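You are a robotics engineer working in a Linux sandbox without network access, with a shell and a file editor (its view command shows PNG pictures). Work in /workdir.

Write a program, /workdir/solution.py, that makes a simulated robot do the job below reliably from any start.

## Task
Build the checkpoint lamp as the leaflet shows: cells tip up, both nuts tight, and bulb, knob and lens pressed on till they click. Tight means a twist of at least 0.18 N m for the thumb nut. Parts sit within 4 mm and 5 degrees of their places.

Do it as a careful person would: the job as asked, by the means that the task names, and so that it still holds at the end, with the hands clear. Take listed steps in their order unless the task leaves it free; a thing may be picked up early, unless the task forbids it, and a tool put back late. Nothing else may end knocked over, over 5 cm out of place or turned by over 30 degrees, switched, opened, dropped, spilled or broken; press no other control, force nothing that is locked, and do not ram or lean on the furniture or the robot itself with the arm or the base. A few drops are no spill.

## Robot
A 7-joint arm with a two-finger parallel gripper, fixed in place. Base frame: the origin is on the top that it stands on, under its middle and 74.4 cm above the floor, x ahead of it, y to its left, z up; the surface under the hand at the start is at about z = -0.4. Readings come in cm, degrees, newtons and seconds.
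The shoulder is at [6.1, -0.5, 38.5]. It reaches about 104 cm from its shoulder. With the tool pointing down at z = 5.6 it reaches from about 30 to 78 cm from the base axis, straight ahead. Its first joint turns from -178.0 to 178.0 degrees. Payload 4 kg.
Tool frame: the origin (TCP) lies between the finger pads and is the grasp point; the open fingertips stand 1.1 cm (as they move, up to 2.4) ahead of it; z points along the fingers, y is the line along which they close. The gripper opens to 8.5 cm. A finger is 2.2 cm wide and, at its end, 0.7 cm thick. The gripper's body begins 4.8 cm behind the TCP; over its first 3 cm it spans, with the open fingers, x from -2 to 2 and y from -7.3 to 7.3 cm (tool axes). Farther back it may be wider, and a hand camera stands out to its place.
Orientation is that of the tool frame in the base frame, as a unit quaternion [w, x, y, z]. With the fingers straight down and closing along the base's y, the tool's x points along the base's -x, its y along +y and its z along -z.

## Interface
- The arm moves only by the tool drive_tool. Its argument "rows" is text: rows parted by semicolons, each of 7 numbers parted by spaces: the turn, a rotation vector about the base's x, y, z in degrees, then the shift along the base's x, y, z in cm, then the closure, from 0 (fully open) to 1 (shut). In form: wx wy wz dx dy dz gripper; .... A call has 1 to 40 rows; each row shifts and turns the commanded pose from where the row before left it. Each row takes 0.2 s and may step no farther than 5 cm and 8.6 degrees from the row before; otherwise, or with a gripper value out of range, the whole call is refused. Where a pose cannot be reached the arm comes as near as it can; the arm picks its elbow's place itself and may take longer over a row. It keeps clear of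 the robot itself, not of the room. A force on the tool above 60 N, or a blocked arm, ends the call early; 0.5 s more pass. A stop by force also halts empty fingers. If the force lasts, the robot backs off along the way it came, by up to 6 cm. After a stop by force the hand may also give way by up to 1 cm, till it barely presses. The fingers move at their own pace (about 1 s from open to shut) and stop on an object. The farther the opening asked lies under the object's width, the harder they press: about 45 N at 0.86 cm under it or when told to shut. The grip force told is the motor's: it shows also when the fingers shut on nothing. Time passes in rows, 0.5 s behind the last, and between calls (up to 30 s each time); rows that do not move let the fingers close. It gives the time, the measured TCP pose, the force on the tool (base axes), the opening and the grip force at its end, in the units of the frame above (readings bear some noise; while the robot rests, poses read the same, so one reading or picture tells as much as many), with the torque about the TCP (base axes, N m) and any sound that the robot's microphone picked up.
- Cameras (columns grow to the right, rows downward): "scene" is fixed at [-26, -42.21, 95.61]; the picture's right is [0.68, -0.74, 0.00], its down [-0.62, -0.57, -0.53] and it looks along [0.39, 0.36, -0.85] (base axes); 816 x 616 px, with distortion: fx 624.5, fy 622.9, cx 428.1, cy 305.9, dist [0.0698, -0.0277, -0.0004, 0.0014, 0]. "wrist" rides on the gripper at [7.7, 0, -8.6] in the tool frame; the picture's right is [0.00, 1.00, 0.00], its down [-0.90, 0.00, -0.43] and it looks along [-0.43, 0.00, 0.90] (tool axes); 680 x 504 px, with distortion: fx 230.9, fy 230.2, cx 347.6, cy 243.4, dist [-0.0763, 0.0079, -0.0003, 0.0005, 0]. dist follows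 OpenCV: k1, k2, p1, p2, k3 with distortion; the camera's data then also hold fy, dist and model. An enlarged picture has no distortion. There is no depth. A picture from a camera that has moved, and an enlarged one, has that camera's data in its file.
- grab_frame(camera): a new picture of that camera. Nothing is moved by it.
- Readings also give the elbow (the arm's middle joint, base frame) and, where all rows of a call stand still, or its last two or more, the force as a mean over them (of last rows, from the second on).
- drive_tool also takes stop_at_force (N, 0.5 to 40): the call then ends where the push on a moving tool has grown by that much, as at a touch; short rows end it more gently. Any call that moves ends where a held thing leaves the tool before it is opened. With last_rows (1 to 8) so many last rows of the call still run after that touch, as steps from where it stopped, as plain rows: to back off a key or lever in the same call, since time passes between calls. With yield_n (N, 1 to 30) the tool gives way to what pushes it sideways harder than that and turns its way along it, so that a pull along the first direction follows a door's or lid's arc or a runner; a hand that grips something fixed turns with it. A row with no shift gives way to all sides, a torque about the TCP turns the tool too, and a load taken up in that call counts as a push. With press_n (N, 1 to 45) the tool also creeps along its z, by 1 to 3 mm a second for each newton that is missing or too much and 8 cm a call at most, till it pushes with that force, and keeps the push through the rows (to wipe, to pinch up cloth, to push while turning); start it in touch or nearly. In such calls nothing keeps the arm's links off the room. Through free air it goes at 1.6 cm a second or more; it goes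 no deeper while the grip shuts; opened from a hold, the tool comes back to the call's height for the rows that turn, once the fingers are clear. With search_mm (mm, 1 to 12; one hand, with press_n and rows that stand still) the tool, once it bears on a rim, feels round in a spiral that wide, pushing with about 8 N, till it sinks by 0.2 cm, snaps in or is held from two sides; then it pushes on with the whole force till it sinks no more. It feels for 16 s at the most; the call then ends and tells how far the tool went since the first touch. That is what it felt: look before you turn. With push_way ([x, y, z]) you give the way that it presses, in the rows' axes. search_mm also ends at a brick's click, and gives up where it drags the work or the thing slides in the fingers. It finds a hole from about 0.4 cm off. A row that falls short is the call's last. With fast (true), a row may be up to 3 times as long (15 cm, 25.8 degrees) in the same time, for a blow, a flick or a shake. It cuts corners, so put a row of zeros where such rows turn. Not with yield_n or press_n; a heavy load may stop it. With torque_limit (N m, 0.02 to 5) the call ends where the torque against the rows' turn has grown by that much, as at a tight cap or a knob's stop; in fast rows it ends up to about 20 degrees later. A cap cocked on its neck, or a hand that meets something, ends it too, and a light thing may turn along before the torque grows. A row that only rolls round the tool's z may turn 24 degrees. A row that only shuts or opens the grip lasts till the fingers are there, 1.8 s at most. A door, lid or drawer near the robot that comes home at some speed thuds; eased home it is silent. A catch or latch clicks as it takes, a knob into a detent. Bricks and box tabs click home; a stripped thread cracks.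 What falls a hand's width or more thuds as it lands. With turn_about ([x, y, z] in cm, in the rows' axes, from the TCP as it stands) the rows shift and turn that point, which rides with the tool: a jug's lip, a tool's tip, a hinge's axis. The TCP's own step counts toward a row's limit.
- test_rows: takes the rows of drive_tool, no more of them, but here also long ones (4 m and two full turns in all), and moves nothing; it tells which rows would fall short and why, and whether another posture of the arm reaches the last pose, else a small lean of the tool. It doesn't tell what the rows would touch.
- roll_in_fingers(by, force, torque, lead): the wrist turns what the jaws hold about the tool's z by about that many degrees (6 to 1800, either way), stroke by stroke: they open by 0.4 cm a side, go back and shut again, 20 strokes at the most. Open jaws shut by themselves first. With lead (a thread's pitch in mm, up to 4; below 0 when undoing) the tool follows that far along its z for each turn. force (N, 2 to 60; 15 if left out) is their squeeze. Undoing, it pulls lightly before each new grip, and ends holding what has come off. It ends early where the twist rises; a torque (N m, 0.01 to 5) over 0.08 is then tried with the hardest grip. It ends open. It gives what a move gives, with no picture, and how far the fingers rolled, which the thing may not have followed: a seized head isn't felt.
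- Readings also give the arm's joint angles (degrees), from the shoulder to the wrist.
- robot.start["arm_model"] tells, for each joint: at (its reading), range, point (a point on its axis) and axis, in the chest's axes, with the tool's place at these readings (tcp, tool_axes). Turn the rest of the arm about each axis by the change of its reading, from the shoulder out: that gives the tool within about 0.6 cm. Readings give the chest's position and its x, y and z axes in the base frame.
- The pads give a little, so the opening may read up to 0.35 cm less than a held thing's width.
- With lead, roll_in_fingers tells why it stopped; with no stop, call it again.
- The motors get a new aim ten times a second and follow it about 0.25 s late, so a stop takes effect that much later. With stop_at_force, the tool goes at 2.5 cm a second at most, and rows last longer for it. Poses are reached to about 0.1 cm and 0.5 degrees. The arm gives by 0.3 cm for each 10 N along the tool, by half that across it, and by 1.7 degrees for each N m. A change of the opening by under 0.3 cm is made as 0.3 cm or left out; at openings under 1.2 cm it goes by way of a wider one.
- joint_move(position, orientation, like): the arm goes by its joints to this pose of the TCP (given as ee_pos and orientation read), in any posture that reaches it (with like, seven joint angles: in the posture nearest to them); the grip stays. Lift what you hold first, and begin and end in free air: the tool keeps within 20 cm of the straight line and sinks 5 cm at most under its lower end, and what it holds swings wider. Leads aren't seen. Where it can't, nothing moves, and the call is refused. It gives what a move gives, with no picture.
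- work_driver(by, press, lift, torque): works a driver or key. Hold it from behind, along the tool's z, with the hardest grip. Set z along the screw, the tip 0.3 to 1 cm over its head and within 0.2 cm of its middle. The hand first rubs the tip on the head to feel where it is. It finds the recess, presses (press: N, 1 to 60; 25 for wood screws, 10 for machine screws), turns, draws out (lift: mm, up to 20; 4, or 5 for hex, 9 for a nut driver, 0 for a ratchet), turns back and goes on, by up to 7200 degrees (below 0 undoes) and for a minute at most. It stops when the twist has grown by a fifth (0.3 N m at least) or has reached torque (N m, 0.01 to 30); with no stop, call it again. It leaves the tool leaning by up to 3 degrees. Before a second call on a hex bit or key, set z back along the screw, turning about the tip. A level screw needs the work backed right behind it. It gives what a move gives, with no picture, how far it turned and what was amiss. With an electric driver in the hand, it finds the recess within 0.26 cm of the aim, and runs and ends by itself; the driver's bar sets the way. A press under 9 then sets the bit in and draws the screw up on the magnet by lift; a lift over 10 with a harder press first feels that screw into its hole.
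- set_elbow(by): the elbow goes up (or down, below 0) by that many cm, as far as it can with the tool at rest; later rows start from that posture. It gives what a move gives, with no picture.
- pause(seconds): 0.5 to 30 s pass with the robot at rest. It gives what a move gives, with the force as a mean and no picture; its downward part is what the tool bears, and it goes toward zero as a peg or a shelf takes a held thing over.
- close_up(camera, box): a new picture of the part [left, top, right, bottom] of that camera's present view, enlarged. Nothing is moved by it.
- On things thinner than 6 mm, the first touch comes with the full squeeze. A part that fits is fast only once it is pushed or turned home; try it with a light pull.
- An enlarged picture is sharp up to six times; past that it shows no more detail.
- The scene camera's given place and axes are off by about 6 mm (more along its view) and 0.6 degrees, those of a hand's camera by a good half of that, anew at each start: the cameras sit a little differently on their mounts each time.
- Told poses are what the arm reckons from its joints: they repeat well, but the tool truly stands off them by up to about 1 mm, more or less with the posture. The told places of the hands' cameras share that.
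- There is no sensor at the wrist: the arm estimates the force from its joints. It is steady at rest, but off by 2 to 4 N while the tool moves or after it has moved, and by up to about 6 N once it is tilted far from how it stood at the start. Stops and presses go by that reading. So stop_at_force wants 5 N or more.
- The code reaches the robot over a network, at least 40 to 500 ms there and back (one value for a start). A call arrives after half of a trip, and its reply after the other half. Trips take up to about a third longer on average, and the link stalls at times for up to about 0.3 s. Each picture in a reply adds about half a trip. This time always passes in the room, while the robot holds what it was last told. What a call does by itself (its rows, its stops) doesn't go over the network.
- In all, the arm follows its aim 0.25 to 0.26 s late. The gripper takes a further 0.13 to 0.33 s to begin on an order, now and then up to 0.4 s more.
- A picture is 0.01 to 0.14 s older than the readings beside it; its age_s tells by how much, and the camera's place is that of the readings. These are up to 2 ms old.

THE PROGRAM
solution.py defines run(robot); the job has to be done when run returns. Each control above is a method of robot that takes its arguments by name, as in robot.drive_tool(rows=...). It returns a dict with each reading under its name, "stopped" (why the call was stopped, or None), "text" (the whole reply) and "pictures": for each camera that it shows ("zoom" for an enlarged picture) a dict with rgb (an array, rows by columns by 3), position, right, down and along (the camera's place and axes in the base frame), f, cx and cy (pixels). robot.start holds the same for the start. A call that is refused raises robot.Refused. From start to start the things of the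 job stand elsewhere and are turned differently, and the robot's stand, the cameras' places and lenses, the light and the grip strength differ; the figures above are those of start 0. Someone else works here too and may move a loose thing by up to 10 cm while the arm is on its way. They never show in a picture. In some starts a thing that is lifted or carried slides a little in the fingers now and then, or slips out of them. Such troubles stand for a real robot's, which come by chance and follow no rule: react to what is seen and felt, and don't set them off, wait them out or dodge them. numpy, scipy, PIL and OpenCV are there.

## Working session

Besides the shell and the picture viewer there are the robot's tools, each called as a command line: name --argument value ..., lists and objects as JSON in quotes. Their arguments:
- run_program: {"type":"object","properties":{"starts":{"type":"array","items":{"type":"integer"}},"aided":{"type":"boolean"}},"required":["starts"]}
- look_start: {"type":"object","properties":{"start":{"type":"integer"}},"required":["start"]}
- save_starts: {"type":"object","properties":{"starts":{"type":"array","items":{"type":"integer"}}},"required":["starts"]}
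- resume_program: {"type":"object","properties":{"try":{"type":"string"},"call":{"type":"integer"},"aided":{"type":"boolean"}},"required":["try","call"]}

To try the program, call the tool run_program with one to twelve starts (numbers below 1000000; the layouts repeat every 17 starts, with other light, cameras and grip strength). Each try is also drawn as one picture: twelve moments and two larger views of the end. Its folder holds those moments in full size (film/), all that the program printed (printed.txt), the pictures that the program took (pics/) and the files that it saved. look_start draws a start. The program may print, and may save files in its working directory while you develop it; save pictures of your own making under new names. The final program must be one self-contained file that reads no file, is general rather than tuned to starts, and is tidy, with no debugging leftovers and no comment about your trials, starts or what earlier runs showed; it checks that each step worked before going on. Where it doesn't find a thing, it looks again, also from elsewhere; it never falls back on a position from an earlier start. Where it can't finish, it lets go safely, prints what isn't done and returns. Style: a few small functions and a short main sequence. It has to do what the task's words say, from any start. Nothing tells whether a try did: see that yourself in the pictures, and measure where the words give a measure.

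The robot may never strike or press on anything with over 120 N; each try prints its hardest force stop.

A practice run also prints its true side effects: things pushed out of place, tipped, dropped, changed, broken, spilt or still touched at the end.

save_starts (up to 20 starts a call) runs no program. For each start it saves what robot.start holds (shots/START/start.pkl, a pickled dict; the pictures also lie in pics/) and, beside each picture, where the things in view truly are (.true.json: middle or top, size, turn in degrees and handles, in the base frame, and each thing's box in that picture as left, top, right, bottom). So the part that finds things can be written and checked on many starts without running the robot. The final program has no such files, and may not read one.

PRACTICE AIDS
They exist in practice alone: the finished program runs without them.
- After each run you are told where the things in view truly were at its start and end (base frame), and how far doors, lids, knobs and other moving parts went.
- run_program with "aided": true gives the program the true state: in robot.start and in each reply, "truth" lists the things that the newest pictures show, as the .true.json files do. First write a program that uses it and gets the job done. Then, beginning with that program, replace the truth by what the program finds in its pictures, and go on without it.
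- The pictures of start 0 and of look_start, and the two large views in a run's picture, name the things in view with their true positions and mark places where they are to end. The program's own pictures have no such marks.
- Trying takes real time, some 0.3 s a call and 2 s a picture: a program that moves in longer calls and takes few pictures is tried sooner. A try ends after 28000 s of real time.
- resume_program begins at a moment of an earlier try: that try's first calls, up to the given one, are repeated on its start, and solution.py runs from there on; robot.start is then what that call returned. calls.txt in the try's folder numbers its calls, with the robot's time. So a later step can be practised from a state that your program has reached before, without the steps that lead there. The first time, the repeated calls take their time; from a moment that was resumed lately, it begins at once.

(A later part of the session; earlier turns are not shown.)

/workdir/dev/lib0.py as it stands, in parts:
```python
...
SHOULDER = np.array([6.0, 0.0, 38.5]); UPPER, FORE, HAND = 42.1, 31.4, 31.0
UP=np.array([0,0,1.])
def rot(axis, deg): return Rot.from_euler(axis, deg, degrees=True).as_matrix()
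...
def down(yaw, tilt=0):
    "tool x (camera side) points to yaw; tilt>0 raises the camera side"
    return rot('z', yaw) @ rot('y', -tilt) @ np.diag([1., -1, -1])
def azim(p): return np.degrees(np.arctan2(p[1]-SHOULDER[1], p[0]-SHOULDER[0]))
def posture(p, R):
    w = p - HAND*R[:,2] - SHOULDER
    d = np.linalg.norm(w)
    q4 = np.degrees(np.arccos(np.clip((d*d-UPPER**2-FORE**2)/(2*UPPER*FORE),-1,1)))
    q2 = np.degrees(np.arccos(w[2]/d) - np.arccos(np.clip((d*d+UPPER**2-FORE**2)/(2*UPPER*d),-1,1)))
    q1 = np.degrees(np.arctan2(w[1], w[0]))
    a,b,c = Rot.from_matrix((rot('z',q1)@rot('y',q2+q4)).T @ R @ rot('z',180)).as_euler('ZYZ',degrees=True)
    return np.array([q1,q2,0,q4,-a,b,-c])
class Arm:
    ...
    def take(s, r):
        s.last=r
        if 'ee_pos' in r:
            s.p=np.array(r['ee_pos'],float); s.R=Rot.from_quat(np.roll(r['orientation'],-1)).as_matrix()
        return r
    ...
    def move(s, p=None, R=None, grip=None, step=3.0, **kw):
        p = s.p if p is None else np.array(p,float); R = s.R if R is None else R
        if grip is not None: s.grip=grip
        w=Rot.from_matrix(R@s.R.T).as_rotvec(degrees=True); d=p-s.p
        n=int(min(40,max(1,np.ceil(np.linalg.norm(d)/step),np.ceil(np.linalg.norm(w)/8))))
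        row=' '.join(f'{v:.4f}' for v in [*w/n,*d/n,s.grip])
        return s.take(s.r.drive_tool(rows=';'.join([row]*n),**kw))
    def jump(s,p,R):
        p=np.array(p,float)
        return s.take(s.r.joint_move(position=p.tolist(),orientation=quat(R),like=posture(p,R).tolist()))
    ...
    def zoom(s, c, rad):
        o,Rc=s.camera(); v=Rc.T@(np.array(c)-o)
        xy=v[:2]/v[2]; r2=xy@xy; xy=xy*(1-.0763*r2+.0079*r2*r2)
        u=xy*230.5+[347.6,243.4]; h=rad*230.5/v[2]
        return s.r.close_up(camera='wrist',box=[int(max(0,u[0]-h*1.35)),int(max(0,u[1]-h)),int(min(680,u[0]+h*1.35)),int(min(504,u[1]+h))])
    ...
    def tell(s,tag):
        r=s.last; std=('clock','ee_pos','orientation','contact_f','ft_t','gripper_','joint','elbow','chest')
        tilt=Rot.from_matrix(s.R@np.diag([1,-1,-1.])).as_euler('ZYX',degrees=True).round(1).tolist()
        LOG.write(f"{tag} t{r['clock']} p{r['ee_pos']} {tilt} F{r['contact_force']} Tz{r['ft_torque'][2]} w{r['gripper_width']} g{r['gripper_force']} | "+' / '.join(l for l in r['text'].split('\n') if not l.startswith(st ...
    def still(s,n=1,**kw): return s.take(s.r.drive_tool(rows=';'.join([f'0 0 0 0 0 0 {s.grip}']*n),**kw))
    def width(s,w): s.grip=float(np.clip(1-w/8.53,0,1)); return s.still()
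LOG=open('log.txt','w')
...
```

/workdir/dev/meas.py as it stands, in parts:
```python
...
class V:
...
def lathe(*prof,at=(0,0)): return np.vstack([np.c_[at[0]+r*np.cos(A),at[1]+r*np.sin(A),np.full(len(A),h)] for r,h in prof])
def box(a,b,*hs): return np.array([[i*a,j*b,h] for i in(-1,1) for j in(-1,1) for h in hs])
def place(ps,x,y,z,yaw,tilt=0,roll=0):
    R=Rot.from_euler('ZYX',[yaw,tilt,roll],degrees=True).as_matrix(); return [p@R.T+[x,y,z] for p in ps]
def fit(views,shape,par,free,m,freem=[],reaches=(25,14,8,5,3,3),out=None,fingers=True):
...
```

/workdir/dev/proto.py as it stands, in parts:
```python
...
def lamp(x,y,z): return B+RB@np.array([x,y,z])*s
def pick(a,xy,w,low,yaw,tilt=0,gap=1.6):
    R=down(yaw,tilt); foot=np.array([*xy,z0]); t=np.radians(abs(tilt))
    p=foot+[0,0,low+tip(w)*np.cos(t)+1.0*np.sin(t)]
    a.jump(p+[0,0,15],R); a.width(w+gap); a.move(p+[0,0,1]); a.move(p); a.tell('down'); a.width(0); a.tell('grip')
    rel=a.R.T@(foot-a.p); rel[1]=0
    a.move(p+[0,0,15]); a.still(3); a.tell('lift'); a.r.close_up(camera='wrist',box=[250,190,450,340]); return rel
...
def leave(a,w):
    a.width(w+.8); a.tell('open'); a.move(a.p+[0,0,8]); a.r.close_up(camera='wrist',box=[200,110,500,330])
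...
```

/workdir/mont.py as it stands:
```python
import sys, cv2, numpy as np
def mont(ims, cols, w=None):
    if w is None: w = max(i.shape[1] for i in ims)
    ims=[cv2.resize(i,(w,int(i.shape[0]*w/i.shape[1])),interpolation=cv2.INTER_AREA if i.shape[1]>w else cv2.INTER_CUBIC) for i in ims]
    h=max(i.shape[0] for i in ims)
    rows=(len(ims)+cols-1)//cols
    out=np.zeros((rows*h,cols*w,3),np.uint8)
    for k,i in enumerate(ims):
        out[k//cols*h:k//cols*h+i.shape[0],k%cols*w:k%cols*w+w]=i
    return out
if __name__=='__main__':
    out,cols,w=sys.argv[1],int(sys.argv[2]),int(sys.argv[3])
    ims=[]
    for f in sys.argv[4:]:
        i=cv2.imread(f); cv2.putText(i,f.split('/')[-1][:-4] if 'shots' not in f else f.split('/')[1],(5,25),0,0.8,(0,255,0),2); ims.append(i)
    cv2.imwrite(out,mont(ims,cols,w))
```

```bash
cd /workdir; grep -v '^down\|^open' runs/008_start11/log.txt | sed -n '1,11p;17,200p' | cut -c1-420; python3 mont.py m.png 5 320 $(ls runs/008_start11/pics/*zoom.png | sed -n '1,2p;10,40p')
```

```text
--- cells
grip t19.7 p[27.43, -20.31, 5.81] [-39.9, 0.1, -0.1] F[1.5, 0.6, -0.1] Tz-0.03 w3.15 g38.0 | mean force: [1.59, 0.53, -0.19]
lift t22.9 p[27.33, -20.26, 20.7] [-39.9, 0.1, -0.0] F[-0.6, 1.7, -0.6] Tz-0.05 w3.15 g37.6 | mean force: [-0.6, 1.74, -0.62]
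over t29.4 p[32.2, 13.29, 10.84] [9.8, 0.0, -0.1] F[0.1, 1.3, -0.5] Tz0.07 w3.15 g37.5 | 
touch 0.40 t34.3 p[32.19, 13.3, 7.58] [10.3, 0.2, 0.2] F[0.1, 1.0, -0.4] Tz0.06 w3.15 g37.9 | stopped in row 19: the force on the tool changed by as much as was asked; the commanded pose now lies on the row's line, as far along as the tool got
press 0.31 t51.7 p[31.91, 13.06, 7.49] [11.7, 0.3, 0.6] F[-3.9, 8.2, 6.7] Tz-0.07 w3.15 g37.9 | mean force: [-1.12, 1.33, 6.27] / the tool went since the first touch: [-0.28, -0.25, -0.08]
grip t64.9 p[37.63, -39.05, 5.81] [-40.2, 0.1, 0.1] F[1.2, 0.4, -1.0] Tz0.02 w3.15 g37.7 | mean force: [1.19, 0.33, -1.09]
lift t67.9 p[37.54, -38.98, 20.71] [-40.2, 0.1, 0.1] F[0.2, 0.3, -1.4] Tz0.03 w3.15 g37.8 | mean force: [0.13, 0.29, -1.43]
over t74.3 p[31.39, 7.95, 10.88] [9.6, 0.3, 0.1] F[0.7, 1.0, -3.4] Tz0.16 w3.15 g37.6 | 
touch 3.48 t75.9 p[31.45, 7.96, 10.66] [9.6, 0.3, 0.0] F[-0.5, 1.6, -0.2] Tz0.1 w3.15 g37.1 | stopped in row 3: the force on the tool changed by as much as was asked; the commanded pose now lies on the row's line, as far along as the tool got
press 0.37 t83.5 p[31.18, 7.7, 7.55] [10.0, -0.5, 0.3] F[0.8, -0.2, 0.7] Tz-0.1 w3.11 g38.4 | mean force: [-0.75, 0.19, 4.13] / the tool went since the first touch: [-0.24, -0.27, -3.12] / stopped in row 3: it sank and bears again, or is held from two sides; the commanded pose is now the measured one
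grip t128.5 p[11.56, -17.77, 5.96] [-73.0, 14.9, -0.2] F[0.8, -0.7, 0.4] Tz0.09 w3.18 g38.1 | mean force: [0.86, -0.74, 0.35]
lift t131.7 p[11.54, -17.79, 20.92] [-73.0, 14.9, -0.2] F[0.7, 1.9, -3.3] Tz0.2 w3.18 g37.8 | mean force: [0.75, 1.94, -3.3]
over t138.7 p[36.51, 7.13, 11.06] [9.7, 14.6, 0.2] F[1.0, 1.7, -2.0] Tz0.04 w3.18 g37.3 | 
touch 3.50 t140.5 p[36.53, 7.12, 10.83] [9.7, 14.6, 0.2] F[-0.3, 2.1, 0.7] Tz0.15 w3.18 g37.5 | stopped in row 4: the force on the tool changed by as much as was asked; the commanded pose now lies on the row's line, as far along as the tool got
press 0.41 t148.0 p[36.38, 6.94, 7.74] [10.1, 15.7, 0.8] F[1.4, -2.6, -0.9] Tz-0.07 w3.18 g37.2 | mean force: [-0.12, 1.26, 4.7] / the tool went since the first touch: [-0.11, -0.2, -3.09] / stopped in row 3: it sank and bears again, or is held from two sides; the commanded pose is now the measured one
--- cover
grip t160.5 p[29.6, 48.93, 5.64] [2.9, -0.2, 0.1] F[0.2, 1.5, 0.2] Tz-0.12 w2.9 g37.9 | mean force: [-0.45, 1.3, 0.92]
lift t163.8 p[29.57, 49.03, 20.62] [2.7, -0.1, -0.0] F[1.0, 1.4, -1.8] Tz-0.04 w2.9 g38.2 | mean force: [0.97, 1.43, -1.71]
over t169.3 p[34.39, 10.16, 12.91] [-8.1, 0.3, 0.4] F[0.9, -0.6, -1.3] Tz0.03 w2.9 g38.1 | 
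touch 2.10 t171.3 p[34.47, 10.14, 12.51] [-8.3, 0.2, 0.2] F[1.2, 0.8, 1.1] Tz-0.02 w2.9 g38.0 | stopped in row 5: the force on the tool changed by as much as was asked; the commanded pose now lies on the row's line, as far along as the tool got
press 0.42 t176.5 p[34.1, 10.09, 10.83] [-8.8, 0.7, 4.2] F[-0.6, 0.4, -0.7] Tz0.06 w2.9 g38.0 | mean force: [-0.42, -1.03, 2.91] / the tool went since the first touch: [-0.32, -0.11, -1.66] / stopped in row 3: it sank and bears again, or is held from two sides; the commanded pose is now the measured one
--- nuts
grip t188.2 p[24.96, 29.94, 2.52] [49.8, 0.0, -0.1] F[1.7, 0.1, 0.7] Tz0.03 w2.55 g38.1 | mean force: [1.66, 0.14, 0.6]
lift t191.4 p[24.91, 29.88, 17.39] [49.8, 0.2, -0.1] F[1.6, 1.8, -2.1] Tz0.14 w2.55 g37.9 | mean force: [1.68, 1.83, -2.09]
over t195.9 p[35.58, 18.0, 12.58] [19.7, 0.0, 0.0] F[0.6, -0.1, -2.1] Tz-0.04 w2.55 g37.7 | 
touch 0.35 t198.0 p[35.55, 17.97, 12.21] [19.7, 0.0, 0.0] F[-0.2, 0.2, -0.8] Tz-0.04 w2.55 g37.8 | stopped in row 5: the force on the tool changed by as much as was asked; the commanded pose now lies on the row's line, as far along as the tool got
roll t221.2 p[35.67, 18.63, 12.42] [-10.0, -0.1, 0.4] F[0.7, -0.8, 0.6] Tz0.02 w1.12 g37.7 | mean force: [0.75, -0.44, 1.43] / fingers rolled: 210.0 / strokes: 2 / stopped: the grip shut on nothing
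grip t233.2 p[38.46, 28.88, 2.47] [49.9, 0.1, 0.2] F[-0.2, 0.3, -0.6] Tz-0.01 w2.52 g37.7 | mean force: [-0.14, 0.3, -0.68]
lift t236.4 p[38.45, 28.78, 17.48] [49.9, 0.1, 0.2] F[1.3, 0.1, -0.9] Tz-0.07 w2.52 g37.8 | mean force: [1.32, 0.08, -0.9]
over t241.3 p[33.22, 2.57, 12.56] [19.9, -0.2, -0.2] F[-0.4, 0.9, 2.1] Tz0.18 w2.52 g38.3 | 
touch 0.35 t243.4 p[33.24, 2.51, 12.16] [19.8, -0.0, 0.1] F[0.0, 0.2, 1.6] Tz0.08 w2.52 g38.1 | stopped in row 5: the force on the tool changed by as much as was asked; the commanded pose now lies on the row's line, as far along as the tool got
roll t268.1 p[33.17, 2.58, 11.91] [-50.6, 0.3, 0.1] F[0.7, -0.2, -0.8] Tz-0.03 w0.0 g30.7 | mean force: [0.7, -0.16, -0.85] / fingers rolled: 250.0 / strokes: 2 / stopped: the grip shut on nothing
--- ring
grip t282.0 p[4.02, 47.03, 1.99] [60.1, 0.1, -0.1] F[0.1, -0.2, -2.0] Tz-0.13 w5.39 g38.2 | mean force: [0.32, 0.01, -1.82]
lift t285.2 p[4.04, 46.99, 17.02] [60.1, 0.1, -0.1] F[0.9, 0.5, -0.9] Tz-0.08 w5.39 g37.3 | mean force: [0.92, 0.52, -0.92]
over t291.9 p[34.35, 10.2, 12.67] [19.8, 0.1, 0.0] F[0.7, 1.3, 0.3] Tz0.09 w5.39 g37.0 | 
touch 2.50 t293.6 p[34.46, 10.13, 12.47] [19.9, 0.1, 0.0] F[1.5, 1.1, 0.9] Tz0.02 w5.39 g37.2 | stopped in row 3: the force on the tool changed by as much as was asked; the commanded pose now lies on the row's line, as far along as the tool got
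--- bulb
grip t313.7 p[28.71, -15.11, 2.29] [131.8, -44.9, 0.1] F[0.3, -0.4, 2.5] Tz-0.15 w2.13 g38.4 | mean force: [0.67, 0.05, 1.79]
```

View /workdir/m.png

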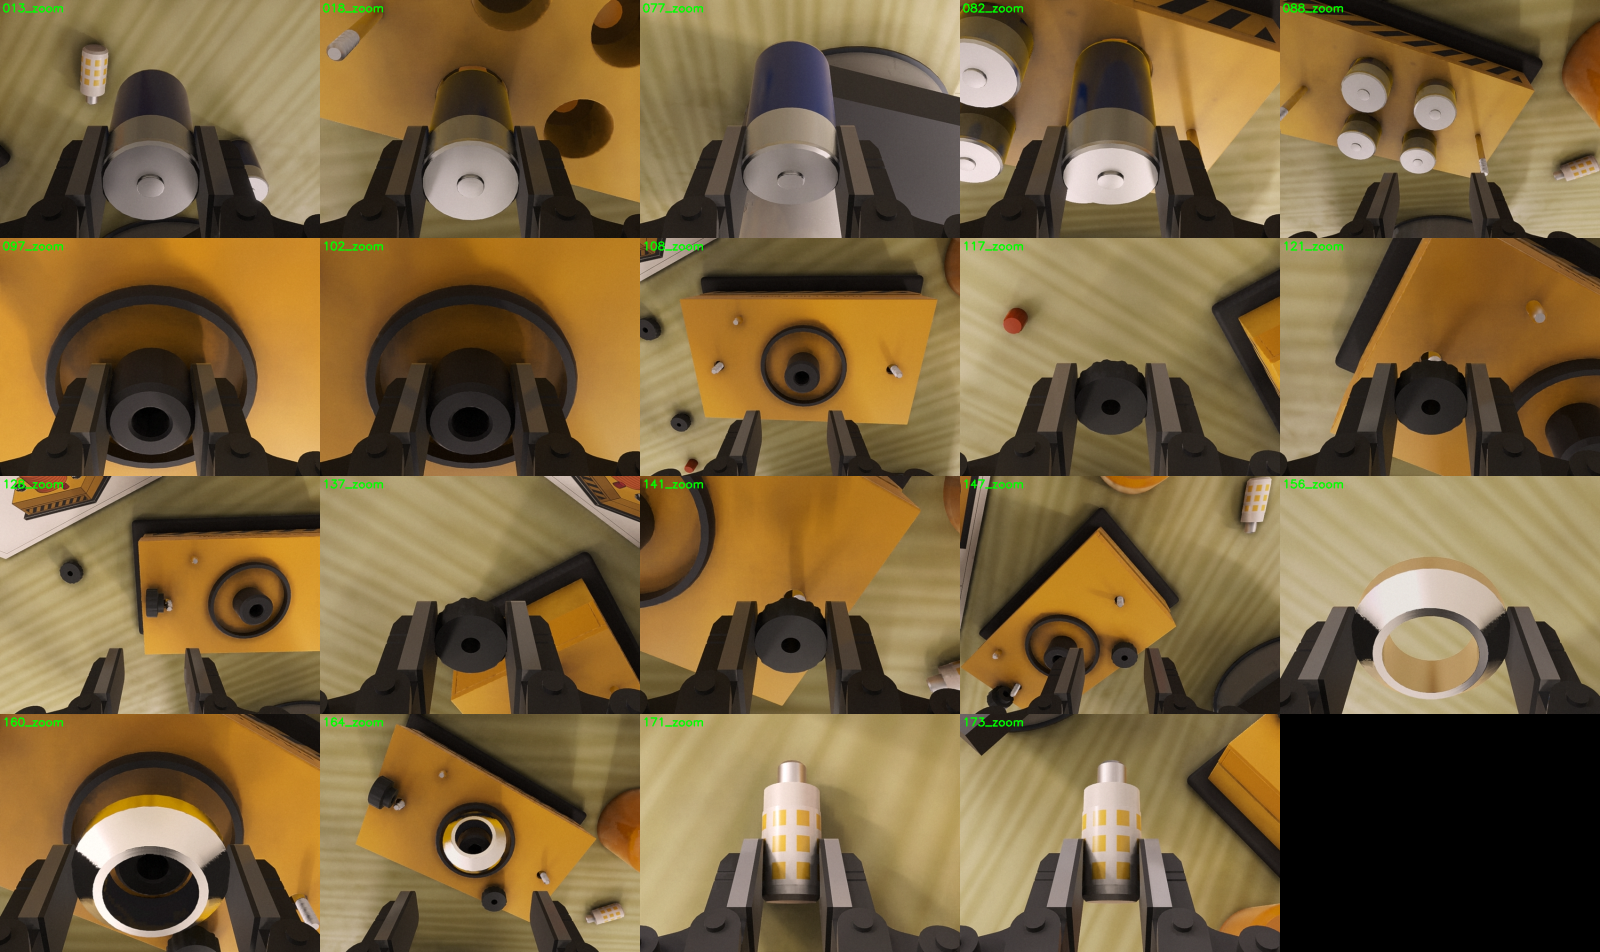

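```bash
cd /workdir; cp -r runs/008_start11/pics data/p11
cat > dev/m4.py <<'E'
from meas import *
s=.973;m=[0.1881, -0.0624, 0.0741, 0.0055, -0.0009, 0.0007]+[0]*5
S=lambda ps:[p*s for p in ps]
v=[V('data/p11/108_zoom')]
f=lambda x,y,z,yaw,R,H,sr,sh:place(S([box(10.5,6,0),lathe((R,0),(R,H-.12),(R-.12,H)),lathe((sr,0),(sr,sh-.15),(sr-.15,sh))]),x,y,z,yaw)
p=dict(x=34,y=10,z=7.85,yaw=82,R=3.9,H=.67,sr=1.48,sh=2.4)
p,_,_=fit(v,f,p,'x y z yaw'.split(),m,fingers=False,reaches=(14,8,5,3));fit(v,f,p,list(p),m,fingers=False,reaches=(5,3))
f=lambda x,y,yaw,h,r:place(S([lathe((r,3.9),(r,h-.1),(r-.1,h),at=(i*8,0)) for i in(-1,1)]),x,y,4.591,yaw)
p=dict(x=34.05,y=9.85,yaw=82,h=5.1,r=.3)
p,_,_=fit(v,f,p,'x y yaw'.split(),m,fingers=False,reaches=(8,5,3));fit(v,f,p,list(p),m,fingers=False,reaches=(5,3))
E
python3 dev/m4.py; grep -n "" runs/008_start11/calls.txt | sed -n 86,96p | cut -d: -f2 | tr '\n' ';'
```

```text
x=33.995 y=10.204 z=7.833 yaw=81.380  med 0.28 inl 0.95
x=33.991 y=10.205 z=7.833 yaw=81.393 R=3.909 H=0.633 sr=1.488 sh=2.431  med 0.23 inl 0.96
x=34.095 y=10.085 yaw=81.857  med 0.61 inl 0.66
x=34.074 y=10.054 yaw=81.561 h=4.928 r=0.319  med 0.28 inl 0.69
86 179.2 s drive_tool;87 179.4 s close_up;88 182.6 s joint_move;89 183.8 s drive_tool;90 185.5 s drive_tool;91 186.4 s drive_tool;92 188.2 s drive_tool;93 190.1 s drive_tool;94 191.4 s drive_tool;95 191.6 s close_up;96 193.8 s joint_move;
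```

```bash
cd /workdir; cat > dev/proto2.py <<'E'
B=np.array([34.08,10.06,4.591]); RB=rot('z',81.6)
def put(a,rel,seat,above,yaw,tilt=0,force=10,search=None):
    R=down(yaw,tilt); p=seat-R@rel
    a.jump(p+[0,0,above+4],R)
    for h in (1.5,.9,.5,.3): a.move(p+[0,0,above+h],R)
    a.tell(f'over {(a.p-p).round(2)}'); a.r.close_up(camera='wrist',box=[250,190,450,340])
    a.move(a.p-[0,0,above+.8],stop_at_force=6,step=.1 if above<3 else .2); a.tell(f'touch {(a.p-p).round(2)}')
    if force:
        a.still(10,press_n=force,push_way=[0,0,-1]); a.tell(f'press {(a.p-p).round(2)}'); a.r.close_up(camera='wrist',box=[250,190,450,340])
    return p
def nuts(a):
    for xy,x in (((24.9,29.9),8),((38.5,28.8),-8)):
        rel=pick(a,xy,2.6,.3,50); put(a,rel,lamp(x,0,5.1),0,20,force=0 if x>0 else 6)
        for k in range(3):
            a.take(a.r.roll_in_fingers(by=1800,force=15,torque=.28,lead=1.0 if x>0 else 2.0)); a.tell('roll'); a.r.close_up(camera='wrist',box=[280,220,420,325])
            if a.last['stopped']: break
        leave(a,2.6)
def ring(a):
    global B,RB
    B=np.array([33.995,10.204,4.591]); RB=rot('z',81.38)
    rel=pick(a,(4,47),5.4,.15,60); put(a,rel,lamp(0,0,3.3),2.4*s,20,force=0); leave(a,5.4)
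def bulb(a):
    R=down(132,45); c=np.array([26.9,-13.1,z0+1.1*s]); ax=-rot('z',132)[:,0]
    p=c+ax*1.3*s+R@[-.25,0,-1.75]
    a.jump(p+[0,0,16],R); a.width(4); a.move(p+[0,0,1]); a.move(p,stop_at_force=6); a.tell('down'); a.width(0); a.tell('grip')
    rel=a.R.T@(c-ax*2.7*s-a.p); rel[1]=0
    a.move(p+[0,0,20])
    put(a,rel,lamp(0,0,3.3+2.4-1.2),1.2*s,-60,-45,force=25); a.r.grab_frame(camera='scene'); leave(a,2.2)
def lens(a):
    rel=pick(a,(40.4,-9),2.7,8.1*s+.2,-90); put(a,rel,lamp(0,0,3.3),6*s,-70,force=30); leave(a,2.7)
E
cat dev/lib0.py dev/proto.py dev/proto2.py > solution.py; cat >> solution.py <<'E'
def run(robot):
    a=Arm(robot); a.grip=.5
    for f in (nuts,ring,bulb,knob,lens):
        LOG.write(f'--- {f.__name__}\n'); f(a)
    a.jump([33,0,35],down(0)); robot.grab_frame(camera='wrist')
E
```

```text
(no output)
```

resume_program --try "008_start11" --call 87 --aided true

```text
start 11: the program crashed; ended at 668 s after 75 calls; force stops 0; side effects: cl bulb is still touched; picture: runs/009_start11/film.png
truly, at the start (base frame, cm): lamp base middle [34.3, 10.2, 4.7], turned 82.0 degrees; lamp cell middle [37.6, -39.0, 2.7], turned 37.0 degrees; lamp cell middle [52.3, -29.8, 2.7], turned -61.0 degrees; lamp cell middle [27.4, -20.3, 2.7], turned -114.0 degrees; lamp cover middle [29.6, 49.0, 2.6], turned 93.0 degrees; reflector ring middle [4.0, 47.0, 0.7], turned 155.0 degrees; thumb nut middle [24.9, 29.9, 0.6], turned -119.0 degrees; thumb nut middle [38.5, 28.8, 0.6], turned -177.0 degrees; plug-in bulb middle [26.9, -13.1, 0.9], turned 132.0 degrees; amber lens middle [40.4, -9.0, 4.7], turned 95.0 degrees; switch knob middle [16.3, 31.6, 0.6], turned 173.0 degrees; bulb block middle [37.7, -24.6, 0.9], turned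 -76.0 degrees; leaflet middle [56.7, 17.5, 13.7], turned -76.0 degrees
truly, at the end (base frame, cm): lamp base middle [34.0, 10.0, 4.7], turned 81.0 degrees; lamp cover middle [34.0, 10.2, 7.5], turned 81.0 degrees; reflector ring middle [33.9, 10.1, 8.8], turned 113.0 degrees; thumb nut middle [35.2, 17.7, 8.8], turned 4.0 degrees; thumb nut middle [32.9, 2.3, 8.7], turned -60.0 degrees; plug-in bulb middle [26.7, -12.9, 20.3], turned 72.0 degrees; amber lens middle [40.4, -9.0, 4.7], turned 95.0 degrees; switch knob middle [16.3, 31.6, 0.6], turned 173.0 degrees; bulb block middle [37.7, -24.6, 0.9], turned -76.0 degrees; leaflet middle [56.7, 17.5, 13.7], turned -76.0 degrees
Traceback (most recent call last):
  File "solution.py", line 132, in run
    LOG.write(f'--- {f.__name__}\n'); f(a)
                                      ~^^^
  File "solution.py", line 126, in bulb
    put(a,rel,lamp(0,0,3.3+2.4-1.2),1.2*s,-60,-45,force=25); a.r.grab_frame(camera='scene'); leave(a,2.2)
    ~~~^^^^^^^^^^^^^^^^^^^^^^^^^^^^^^^^^^^^^^^^^^^^^^^^^^^^
  File "solution.py", line 102, in put
    a.jump(p+[0,0,above+4],R)
    ~~~~~~^^^^^^^^^^^^^^^^^^^
  File "solution.py", line 38, in jump
    return s.take(s.r.joint_move(position=p.tolist(),orientation=quat(R),like=posture(p,R).tolist()))
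                  ~~~~~~~~~~~~~~^^^^^^^^^^^^^^^^^^^^^^^^^^^^^^^^^^^^^^^^^^^^^^^^^^^^^^^^^^^^^^^^^^^^
Refused: it found no way there; nothing moved
```

```bash
cd /workdir; grep -v '^down\|^open\|^lift\|^grip' runs/009_start11/log.txt | sed 's/the commanded pose.*//; s/mean force: [^]]*]//' | cut -c1-420; tail -4 runs/009_start11/calls.txt; cd dev; python3 -c "
from lib0 import *
for yaw in (-60,-70,-80,-90,-100,-120,100,110,120):
    R=down(yaw,-45); p=np.array([34,10.2,14])-R@[3,0,4.5]; print(yaw,posture(p,R).round())"; rm log.txt
```

```text
--- nuts
over [0.08 0.   0.32] t197.9 p[35.31, 17.77, 12.59] [19.9, -0.0, 0.1] F[0.2, 0.1, -0.8] Tz0.04 w2.55 g38.2 | 
touch [ 0.07  0.01 -0.12] t200.5 p[35.3, 17.78, 12.15] [19.9, -0.0, 0.1] F[1.1, 1.7, -0.3] Tz-0.15 w2.55 g37.6 | stopped in row 7: the force on the tool changed by as much as was asked; 
roll t264.9 p[35.3, 17.77, 11.96] [170.0, -0.2, 0.7] F[0.7, 0.1, -0.3] Tz0.06 w3.85 g0.1 |  / fingers rolled: 930.0 / strokes: 6
roll t326.0 p[35.19, 17.77, 11.73] [169.6, -0.1, 0.2] F[0.0, -1.3, -1.7] Tz-0.01 w3.85 g0.1 |  / fingers rolled: 720.0 / strokes: 5
roll t387.6 p[35.26, 17.74, 11.49] [169.4, -0.0, -0.5] F[1.5, 0.5, -0.6] Tz-0.12 w3.85 g0.1 |  / fingers rolled: 720.0 / strokes: 5
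over [-0.04 -0.05  0.34] t415.7 p[32.84, 2.29, 12.59] [20.0, -0.2, 0.1] F[0.8, 1.8, -1.3] Tz-0.05 w2.55 g37.8 | 
touch [-0.04 -0.05 -0.04] t418.3 p[32.84, 2.29, 12.21] [20.0, -0.2, 0.1] F[0.8, 1.2, -0.3] Tz0.09 w2.55 g37.7 | stopped in row 8: the force on the tool changed by as much as was asked; 
press [-0.03 -0.05 -0.04] t421.0 p[32.85, 2.29, 12.21] [20.0, -0.2, 0.1] F[0.2, 1.0, 5.3] Tz0.07 w2.55 g37.8 | 
roll t487.0 p[32.83, 2.42, 11.0] [129.6, 0.3, 0.0] F[1.1, -1.0, -0.1] Tz0.02 w3.85 g0.1 |  / fingers rolled: 970.0 / strokes: 6
roll t548.2 p[32.86, 2.39, 10.84] [129.4, 0.1, 0.7] F[-0.3, -1.4, 0.1] Tz-0.16 w3.85 g0.1 |  / fingers rolled: 720.0 / strokes: 5
roll t617.0 p[32.9, 2.37, 10.63] [-133.8, -0.3, -0.2] F[1.5, 2.1, -1.5] Tz-0.02 w3.85 g0.1 |  / fingers rolled: 681.0 / strokes: 6 / stopped: the twist at the wrist rose to the torque asked for
--- ring
over [-0.05  0.07  2.59] t642.2 p[33.91, 10.26, 12.56] [19.9, -0.2, 0.1] F[1.7, 1.2, 0.9] Tz0.05 w5.39 g37.0 | 
touch [0.05 0.1  1.23] t646.8 p[34.01, 10.29, 11.2] [19.9, -0.2, 0.1] F[0.6, 0.4, 1.0] Tz0.05 w5.39 g36.6 | stopped in row 17: the force on the tool changed by as much as was asked; 
--- bulb
158 662.9 s drive_tool
159 664.0 s drive_tool
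160 665.5 s drive_tool
161 667.6 s drive_tool
-60 [-14.  42.   0. 115. -35.  63. -19.]
-70 [-18.  40.   0. 120. -41.  59. -18.]
-80 [-21.  38.   0. 127. -48.  54. -16.]
-90 [-25.  37.   0. 133. -57.  50. -12.]
-100 [-27.  36.   0. 140. -69.  46.  -5.]
-120 [ -30.   37.    0.  154. -101.   46.   16.]
100 [ 54.  42.   0. 115.  35.  63.  19.]
110 [ 58.  40.   0. 120.  41.  59.  18.]
120 [ 61.  38.   0. 126.  48.  54.  16.]
```

```bash
cd /workdir; cp -r runs/009_start11/pics data/p11b
cat >> dev/proto2.py <<'E'
FLIP=np.diag([1.,-1,-1])
def coords(p,R):
    az=azim(p); L=rot('z',-az)@R@FLIP
    sw=Rot.align_vectors([L[:,2]],[UP])[0]; T=sw.as_matrix().T@L
    return np.r_[az,np.hypot(*(p-SHOULDER)[:2]),p[2],sw.as_rotvec(degrees=True)[:2],np.degrees(np.arctan2(T[1,0],T[0,0]))]
def pose(c):
    return SHOULDER*[1,1,0]+rot('z',c[0])@[c[1],0,c[2]], rot('z',c[0])@Rot.from_rotvec([c[3],c[4],0],degrees=True).as_matrix()@rot('z',c[5])@FLIP
def jump(a,p,R):
    c0,c1=coords(a.p,a.R),coords(np.array(p,float),R)
    for n in range(1,120):
        ps=[pose(c) for c in np.linspace(c0,c1,n+1)]
        rows=np.array([np.r_[Rot.from_matrix(y[1]@x[1].T).as_rotvec(degrees=True),y[0]-x[0],a.grip] for x,y in zip(ps,ps[1:])])
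        if np.linalg.norm(rows[:,:3],axis=1).max()<8.5 and np.linalg.norm(rows[:,3:6],axis=1).max()<4: break
    t=a.last['clock']
    for k in range(0,n,40): a.take(a.r.drive_tool(rows=';'.join(' '.join(f'{v:.4f}' for v in r) for r in rows[k:k+40])))
    a.tell(f"jump n{n} dt{a.last['clock']-t:.1f} err{(a.p-p).round(2)} q{a.last['joint angles']} like{posture(np.array(p,float),R).round()}")
Arm.jump=jump
E
cat dev/lib0.py dev/proto.py dev/proto2.py > solution.py; cat >> solution.py <<'E'
def run(robot):
    global B,RB
    B=np.array([33.995,10.204,4.591]); RB=rot('z',81.38)
    a=Arm(robot); a.grip=1
    R=down(132,45); ax=-rot('z',132)[:,0]
    rel=R.T@(-ax*4.0*s)+[.25,0,1.75]; rel[1]=0
    put(a,rel,lamp(0,0,3.3+2.4-1.2),1.2*s,-70,-45,force=25); a.r.grab_frame(camera='scene'); leave(a,2.2)
    for f in (knob,lens):
        LOG.write(f'--- {f.__name__}\n'); f(a)
    a.jump([33,0,35],down(0)); robot.grab_frame(camera='wrist')
    t=time.time();a.take(robot.drive_tool(rows=';'.join(['0 0 20 0 0 0 0.5']*8))); a.tell(f'roll160 {time.time()-t}')
    t=time.time();a.take(robot.drive_tool(rows=';'.join(['0 0 -20 0 0 0 0.5']*16))); a.tell(f'roll320 {time.time()-t}')
E
```

```text
(no output)
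```

resume_program --try "009_start11" --call 161 --aided true

```text
start 11: the program ran to its end; ended at 761 s after 57 calls; force stops 0; side effects: none; picture: runs/010_start11/film.png
truly, at the start (base frame, cm): lamp base middle [34.3, 10.2, 4.7], turned 82.0 degrees; lamp cell middle [37.6, -39.0, 2.7], turned 37.0 degrees; lamp cell middle [52.3, -29.8, 2.7], turned -61.0 degrees; lamp cell middle [27.4, -20.3, 2.7], turned -114.0 degrees; lamp cover middle [29.6, 49.0, 2.6], turned 93.0 degrees; reflector ring middle [4.0, 47.0, 0.7], turned 155.0 degrees; thumb nut middle [24.9, 29.9, 0.6], turned -119.0 degrees; thumb nut middle [38.5, 28.8, 0.6], turned -177.0 degrees; plug-in bulb middle [26.9, -13.1, 0.9], turned 132.0 degrees; amber lens middle [40.4, -9.0, 4.7], turned 95.0 degrees; switch knob middle [16.3, 31.6, 0.6], turned 173.0 degrees; bulb block middle [37.7, -24.6, 0.9], turned -76.0 degrees; leaflet middle [56.7, 17.5, 13.7], turned -76.0 degrees
truly, at the end (base frame, cm): lamp base middle [34.0, 10.0, 4.7], turned 81.0 degrees; lamp cover middle [34.0, 10.2, 7.5], turned 81.0 degrees; thumb nut middle [35.2, 17.7, 8.8], turned 4.0 degrees; thumb nut middle [32.9, 2.3, 8.7], turned -60.0 degrees; plug-in bulb middle [35.3, 3.2, 9.0], turned 19.0 degrees; amber lens middle [34.0, 10.2, 12.8], turned 114.0 degrees; switch knob middle [38.9, 14.8, 8.8], turned 151.0 degrees; leaflet middle [56.7, 17.5, 13.7], turned -76.0 degrees; bulb block middle [37.7, -24.6, 0.9], turned -76.0 degrees
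```

```bash
cd /workdir; grep -v '^down\|^open\|^lift\|^grip' runs/010_start11/log.txt | sed 's/the commanded pose.*//; s/mean force: [^]]*]//; s/\(like[^]]*]\).*|/\1/' | cut -c1-420; python3 mont.py m.png 4 400 $(ls runs/010_start11/pics/*.png | tail -n +3)
```

```text
jump n24 dt5.6 err[-0.01 -0.01 -0.11] q[-8.5, 40.1, 12.8, 120.8, -46.2, 64.1, -11.7] like[-18.  40.   0. 120. -41.  59. -18.] 
over [0.01 0.05 1.45] t676.9 p[34.37, 9.26, 15.73] [-70.2, 45.5, -0.2] F[-1.4, 2.2, 1.2] Tz0.02 w2.13 g37.7 | 
touch [0.03 0.05 1.45] t678.7 p[34.39, 9.26, 15.73] [-70.1, 45.4, -0.2] F[-1.3, 2.5, -0.1] Tz-0.05 w2.13 g37.4 | stopped in row 4: the force on the tool changed by as much as was asked; 
press [0.   0.08 1.37] t681.5 p[34.36, 9.29, 15.65] [-69.7, 46.3, 0.2] F[-0.9, 0.0, 24.0] Tz0.05 w2.13 g37.9 | 
--- knob
jump n17 dt4.5 err[0.   0.05 0.02] q[69.1, 26.1, -3.6, 125.4, 3.6, 28.9, -15.5] like[ 72.  26.   0. 126.   0.  28. -12.] 
jump n8 dt2.8 err[ 0.03 -0.06  0.05] q[23.2, 30.6, -1.3, 121.6, 1.6, 27.7, 18.0] like[ 24.  31.   0. 122.  -0.  28.  20.] 
over [-0.02  0.04  1.36] t705.0 p[38.87, 14.92, 12.22] [44.3, -0.1, -0.1] F[3.0, 1.2, -2.5] Tz0.03 w1.61 g37.8 | 
touch [-0.02 -0.02  0.2 ] t709.0 p[38.87, 14.86, 11.06] [44.3, -0.1, -0.1] F[0.8, -0.7, 1.1] Tz0.04 w1.61 g38.0 | stopped in row 14: the force on the tool changed by as much as was asked; 
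press [ 0.11  0.02 -0.48] t711.7 p[39.0, 14.9, 10.38] [44.3, -0.2, -0.2] F[-4.1, -2.7, 21.4] Tz0.01 w1.57 g37.5 |  / heard: snap
--- lens
jump n16 dt4.3 err[-0.07  0.03 -0.11] q[14.2, 20.8, 37.9, 117.8, -17.6, 47.0, -56.1] like[-15.  18.   0. 116.  -0.  45. -75.] 
jump n6 dt2.2 err[ 0.01  0.01 -0.03] q[47.8, 9.1, 31.7, 123.8, -6.0, 48.7, -82.5] like[ 20.   9.   0. 123.  -0.  48. -90.] 
over [-0.04  0.11  6.07] t734.9 p[33.96, 10.3, 24.44] [-70.3, -0.2, -0.0] F[0.5, 1.2, -3.7] Tz0.09 w2.73 g37.3 | 
touch [-0.02  0.01  0.29] t742.1 p[33.98, 10.2, 18.66] [-70.3, 0.0, 0.0] F[-0.1, 1.4, -0.4] Tz0.09 w2.73 g37.4 | stopped in row 31: the force on the tool changed by as much as was asked; 
press [-0.03 -0.01 -0.18] t744.9 p[33.97, 10.18, 18.19] [-70.3, 0.0, 0.3] F[-2.0, -3.5, 26.5] Tz-0.01 w2.73 g37.6 |  / heard: snap
jump n9 dt3.0 err[ 0.06  0.06 -0.08] q[31.0, -2.0, 30.3, 119.6, 1.4, 62.3, -1.2] like[  0.  -1.   0. 119.  -0.  62.   0.] 
roll160 1.3031728267669678 t754.9 p[33.12, 0.06, 34.98] [160.5, 0.3, -0.3] F[2.0, 1.4, -0.7] Tz0.02 w4.27 g0.0 | 
roll320 2.143968105316162 t760.5 p[33.06, 0.09, 34.93] [-160.0, 0.0, -0.1] F[0.1, 2.3, -0.6] Tz0.0 w4.27 g0.0 | 
```

View /workdir/m.png

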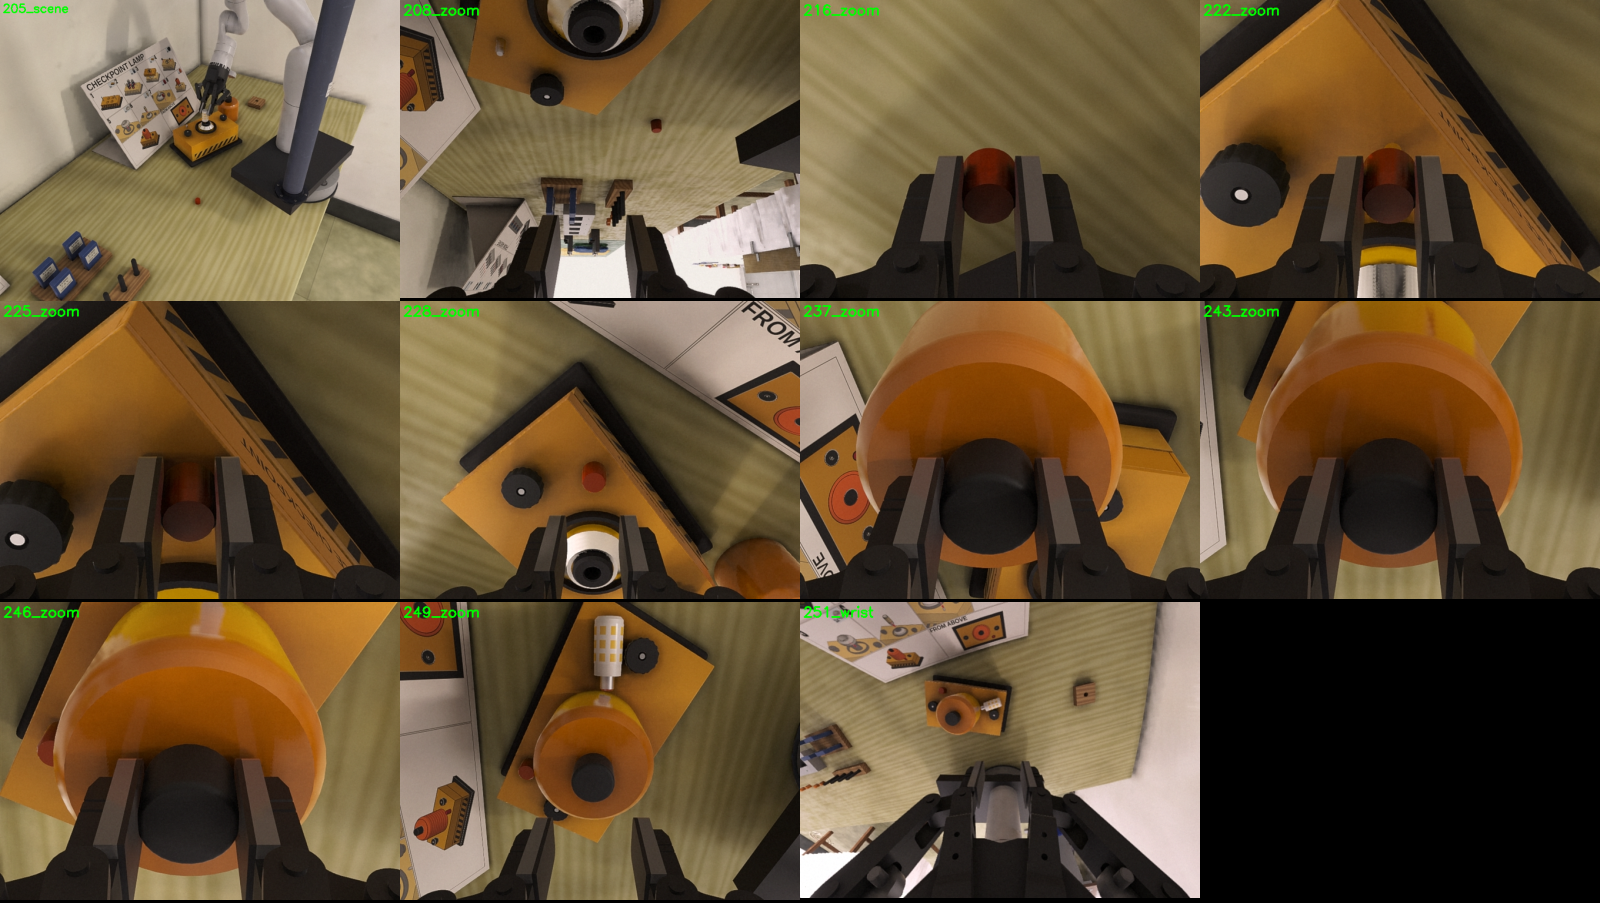

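```bash
cd /workdir; cp -r runs/010_start11/pics data/p11c; ls data/p11c/*.png | head -5; ls data/p11b/*.png | tr '\n' ' '
cat > dev/m5.py <<'E'
from meas import *
import glob,sys; sys.path.insert(0,'.'); from mont import mont
s=.973;m=[0.1881, -0.0624, 0.0741, 0.0055, -0.0009, 0.0007]+[0]*5
S=lambda ps:[p*s for p in ps]
ims=[]
def hand(f):
    v=V(f); v.R=np.array([[0,1,0],[-.9022,0,-.4313],[-.4313,0,.9022]]).T; v.o=np.array([7.63,0,-8.66]); return [v]
bulb=lambda x,y,z,t,u,r,L,R,e:place(S([lathe((R,L),(R,5.1),(R-.28,5.4)),lathe((r-.12,e),(r,e+.12),(r,L))]),x,y,z,0,t,u)
for f in ['data/p11/171_zoom','data/p11/173_zoom']+[g[:-4] for g in sorted(glob.glob('data/p11c/*zoom.png'))[:2]]:
    p=dict(x=3,y=0,z=4.5,t=-135,u=0,r=.57,L=1.2,R=1.1,e=0)
    p,_,_=fit(hand(f),bulb,p,'x y z'.split(),m,reaches=(14,8,5));p,_,i=fit(hand(f),bulb,p,'x y z t u'.split(),m,reaches=(5,3,3));fit(hand(f),bulb,p,'x y z t u r L R'.split(),m,reaches=(5,3,3)); ims+=i
cv2.imwrite('m.png',mont([i[:,150:530] for i in ims],4,380))
E
python3 dev/m5.py
```

```text
data/p11c/201_zoom.png
data/p11c/204_zoom.png
data/p11c/205_scene.png
data/p11c/208_zoom.png
data/p11c/216_zoom.png
data/p11b/109_zoom.png data/p11b/118_zoom.png data/p11b/125_zoom.png data/p11b/129_zoom.png data/p11b/132_zoom.png data/p11b/135_zoom.png data/p11b/138_zoom.png data/p11b/147_zoom.png data/p11b/153_zoom.png data/p11b/156_zoom.png data/p11b/159_zoom.png data/p11b/162_zoom.png data/p11b/165_zoom.png data/p11b/168_zoom.png data/p11b/176_zoom.png data/p11b/182_zoom.png data/p11b/187_zoom.png x=2.814 y=0.000 z=4.814  med 1.81 inl 0.41
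x=2.803 y=-0.020 z=4.824 t=-135.375 u=-0.822  med 0.47 inl 0.69
x=2.695 y=-0.024 z=4.944 t=-135.016 u=-0.879 r=0.575 L=1.139 R=1.119  med 0.44 inl 0.77
x=2.682 y=-0.039 z=5.130  med 1.12 inl 0.46
x=2.574 y=-0.049 z=5.272 t=-137.078 u=-0.007  med 0.92 inl 0.51
x=2.719 y=-0.054 z=5.000 t=-129.795 u=-0.384 r=0.547 L=1.049 R=1.092  med 0.35 inl 0.74
x=2.711 y=-0.004 z=5.173  med 0.89 inl 0.56
x=2.751 y=-0.017 z=5.126 t=-134.187 u=-0.315  med 0.52 inl 0.59
x=2.738 y=0.001 z=5.035 t=-128.346 u=0.380 r=0.591 L=1.008 R=1.103  med 0.35 inl 0.75
x=2.721 y=-0.005 z=5.037  med 1.17 inl 0.4
x=2.772 y=-0.022 z=4.973 t=-134.021 u=-0.542  med 0.54 inl 0.58
x=2.740 y=-0.008 z=4.948 t=-130.371 u=-0.112 r=0.592 L=1.077 R=1.110  med 0.46 inl 0.69
```

View /workdir/m.png

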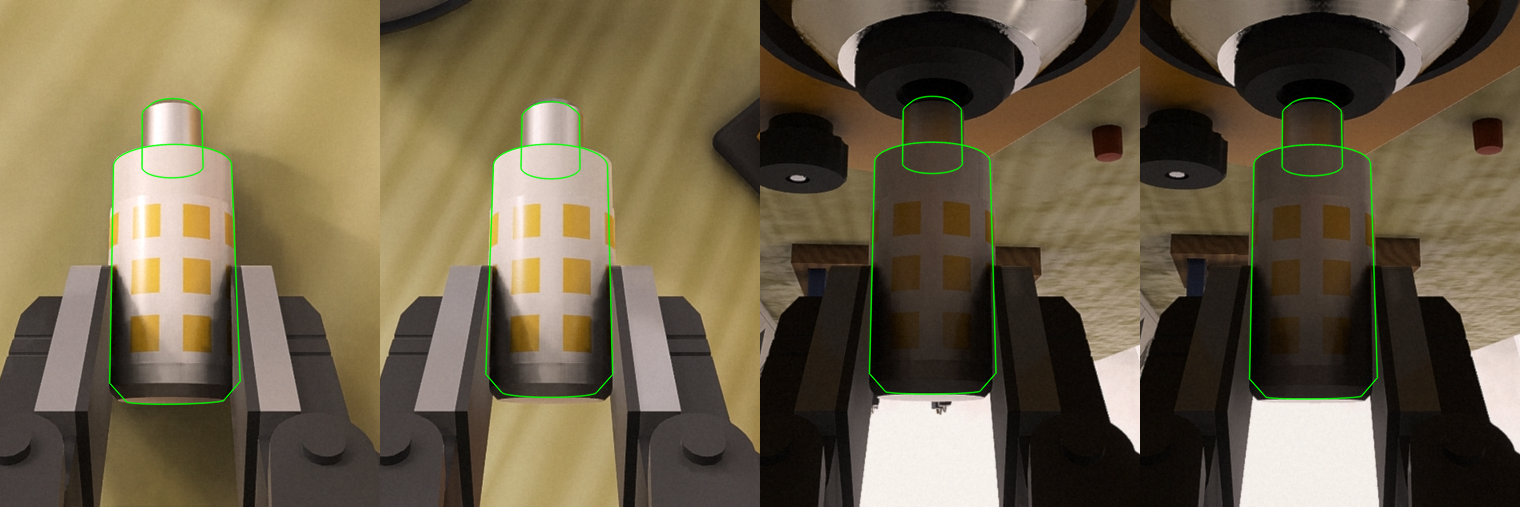

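```bash
cd /workdir
cat dev/lib0.py > solution.py; sed -n '/^FLIP/,$p' dev/proto2.py | sed 's/^Arm.jump=jump/Arm.glide=jump/' >> solution.py; cat >> solution.py <<'E'
import json
def run(robot):
    a=Arm(robot); T=[]
    def shoot():
        for b in ([0,0,380,282],[300,0,680,282]): T.append(robot.close_up(camera='wrist',box=b)['truth'])
    a.move([*a.p[:2],45],step=5); c=coords(a.p,a.R); a.move(pose([c[0],34,45,0,0,0])[0],step=5)
    first=-25 if c[0]<0 else 25
    a.jump(*pose([first,28,45,0,0,0]))
    for az in (first,0,-first):
        if az!=first: a.glide(*pose([az,28,45,0,0,0]))
        shoot()
        if az==0: all_=robot.grab_frame(camera='wrist')['truth']+robot.start['truth']
    names=['amber lens','lamp base','lamp cover'][::1 if first>0 else -1]
    for n in names:
        p=np.array([t for t in all_ if t['name']==n][0]['centre'])
        a.glide(*pose([azim(p),np.clip(np.hypot(*(p-SHOULDER)[:2])-7,22,60),36,0,0,0])); shoot()
    json.dump(dict(all=all_,views=T),open('truth.json','w'))
E
```

```text
(no output)
```

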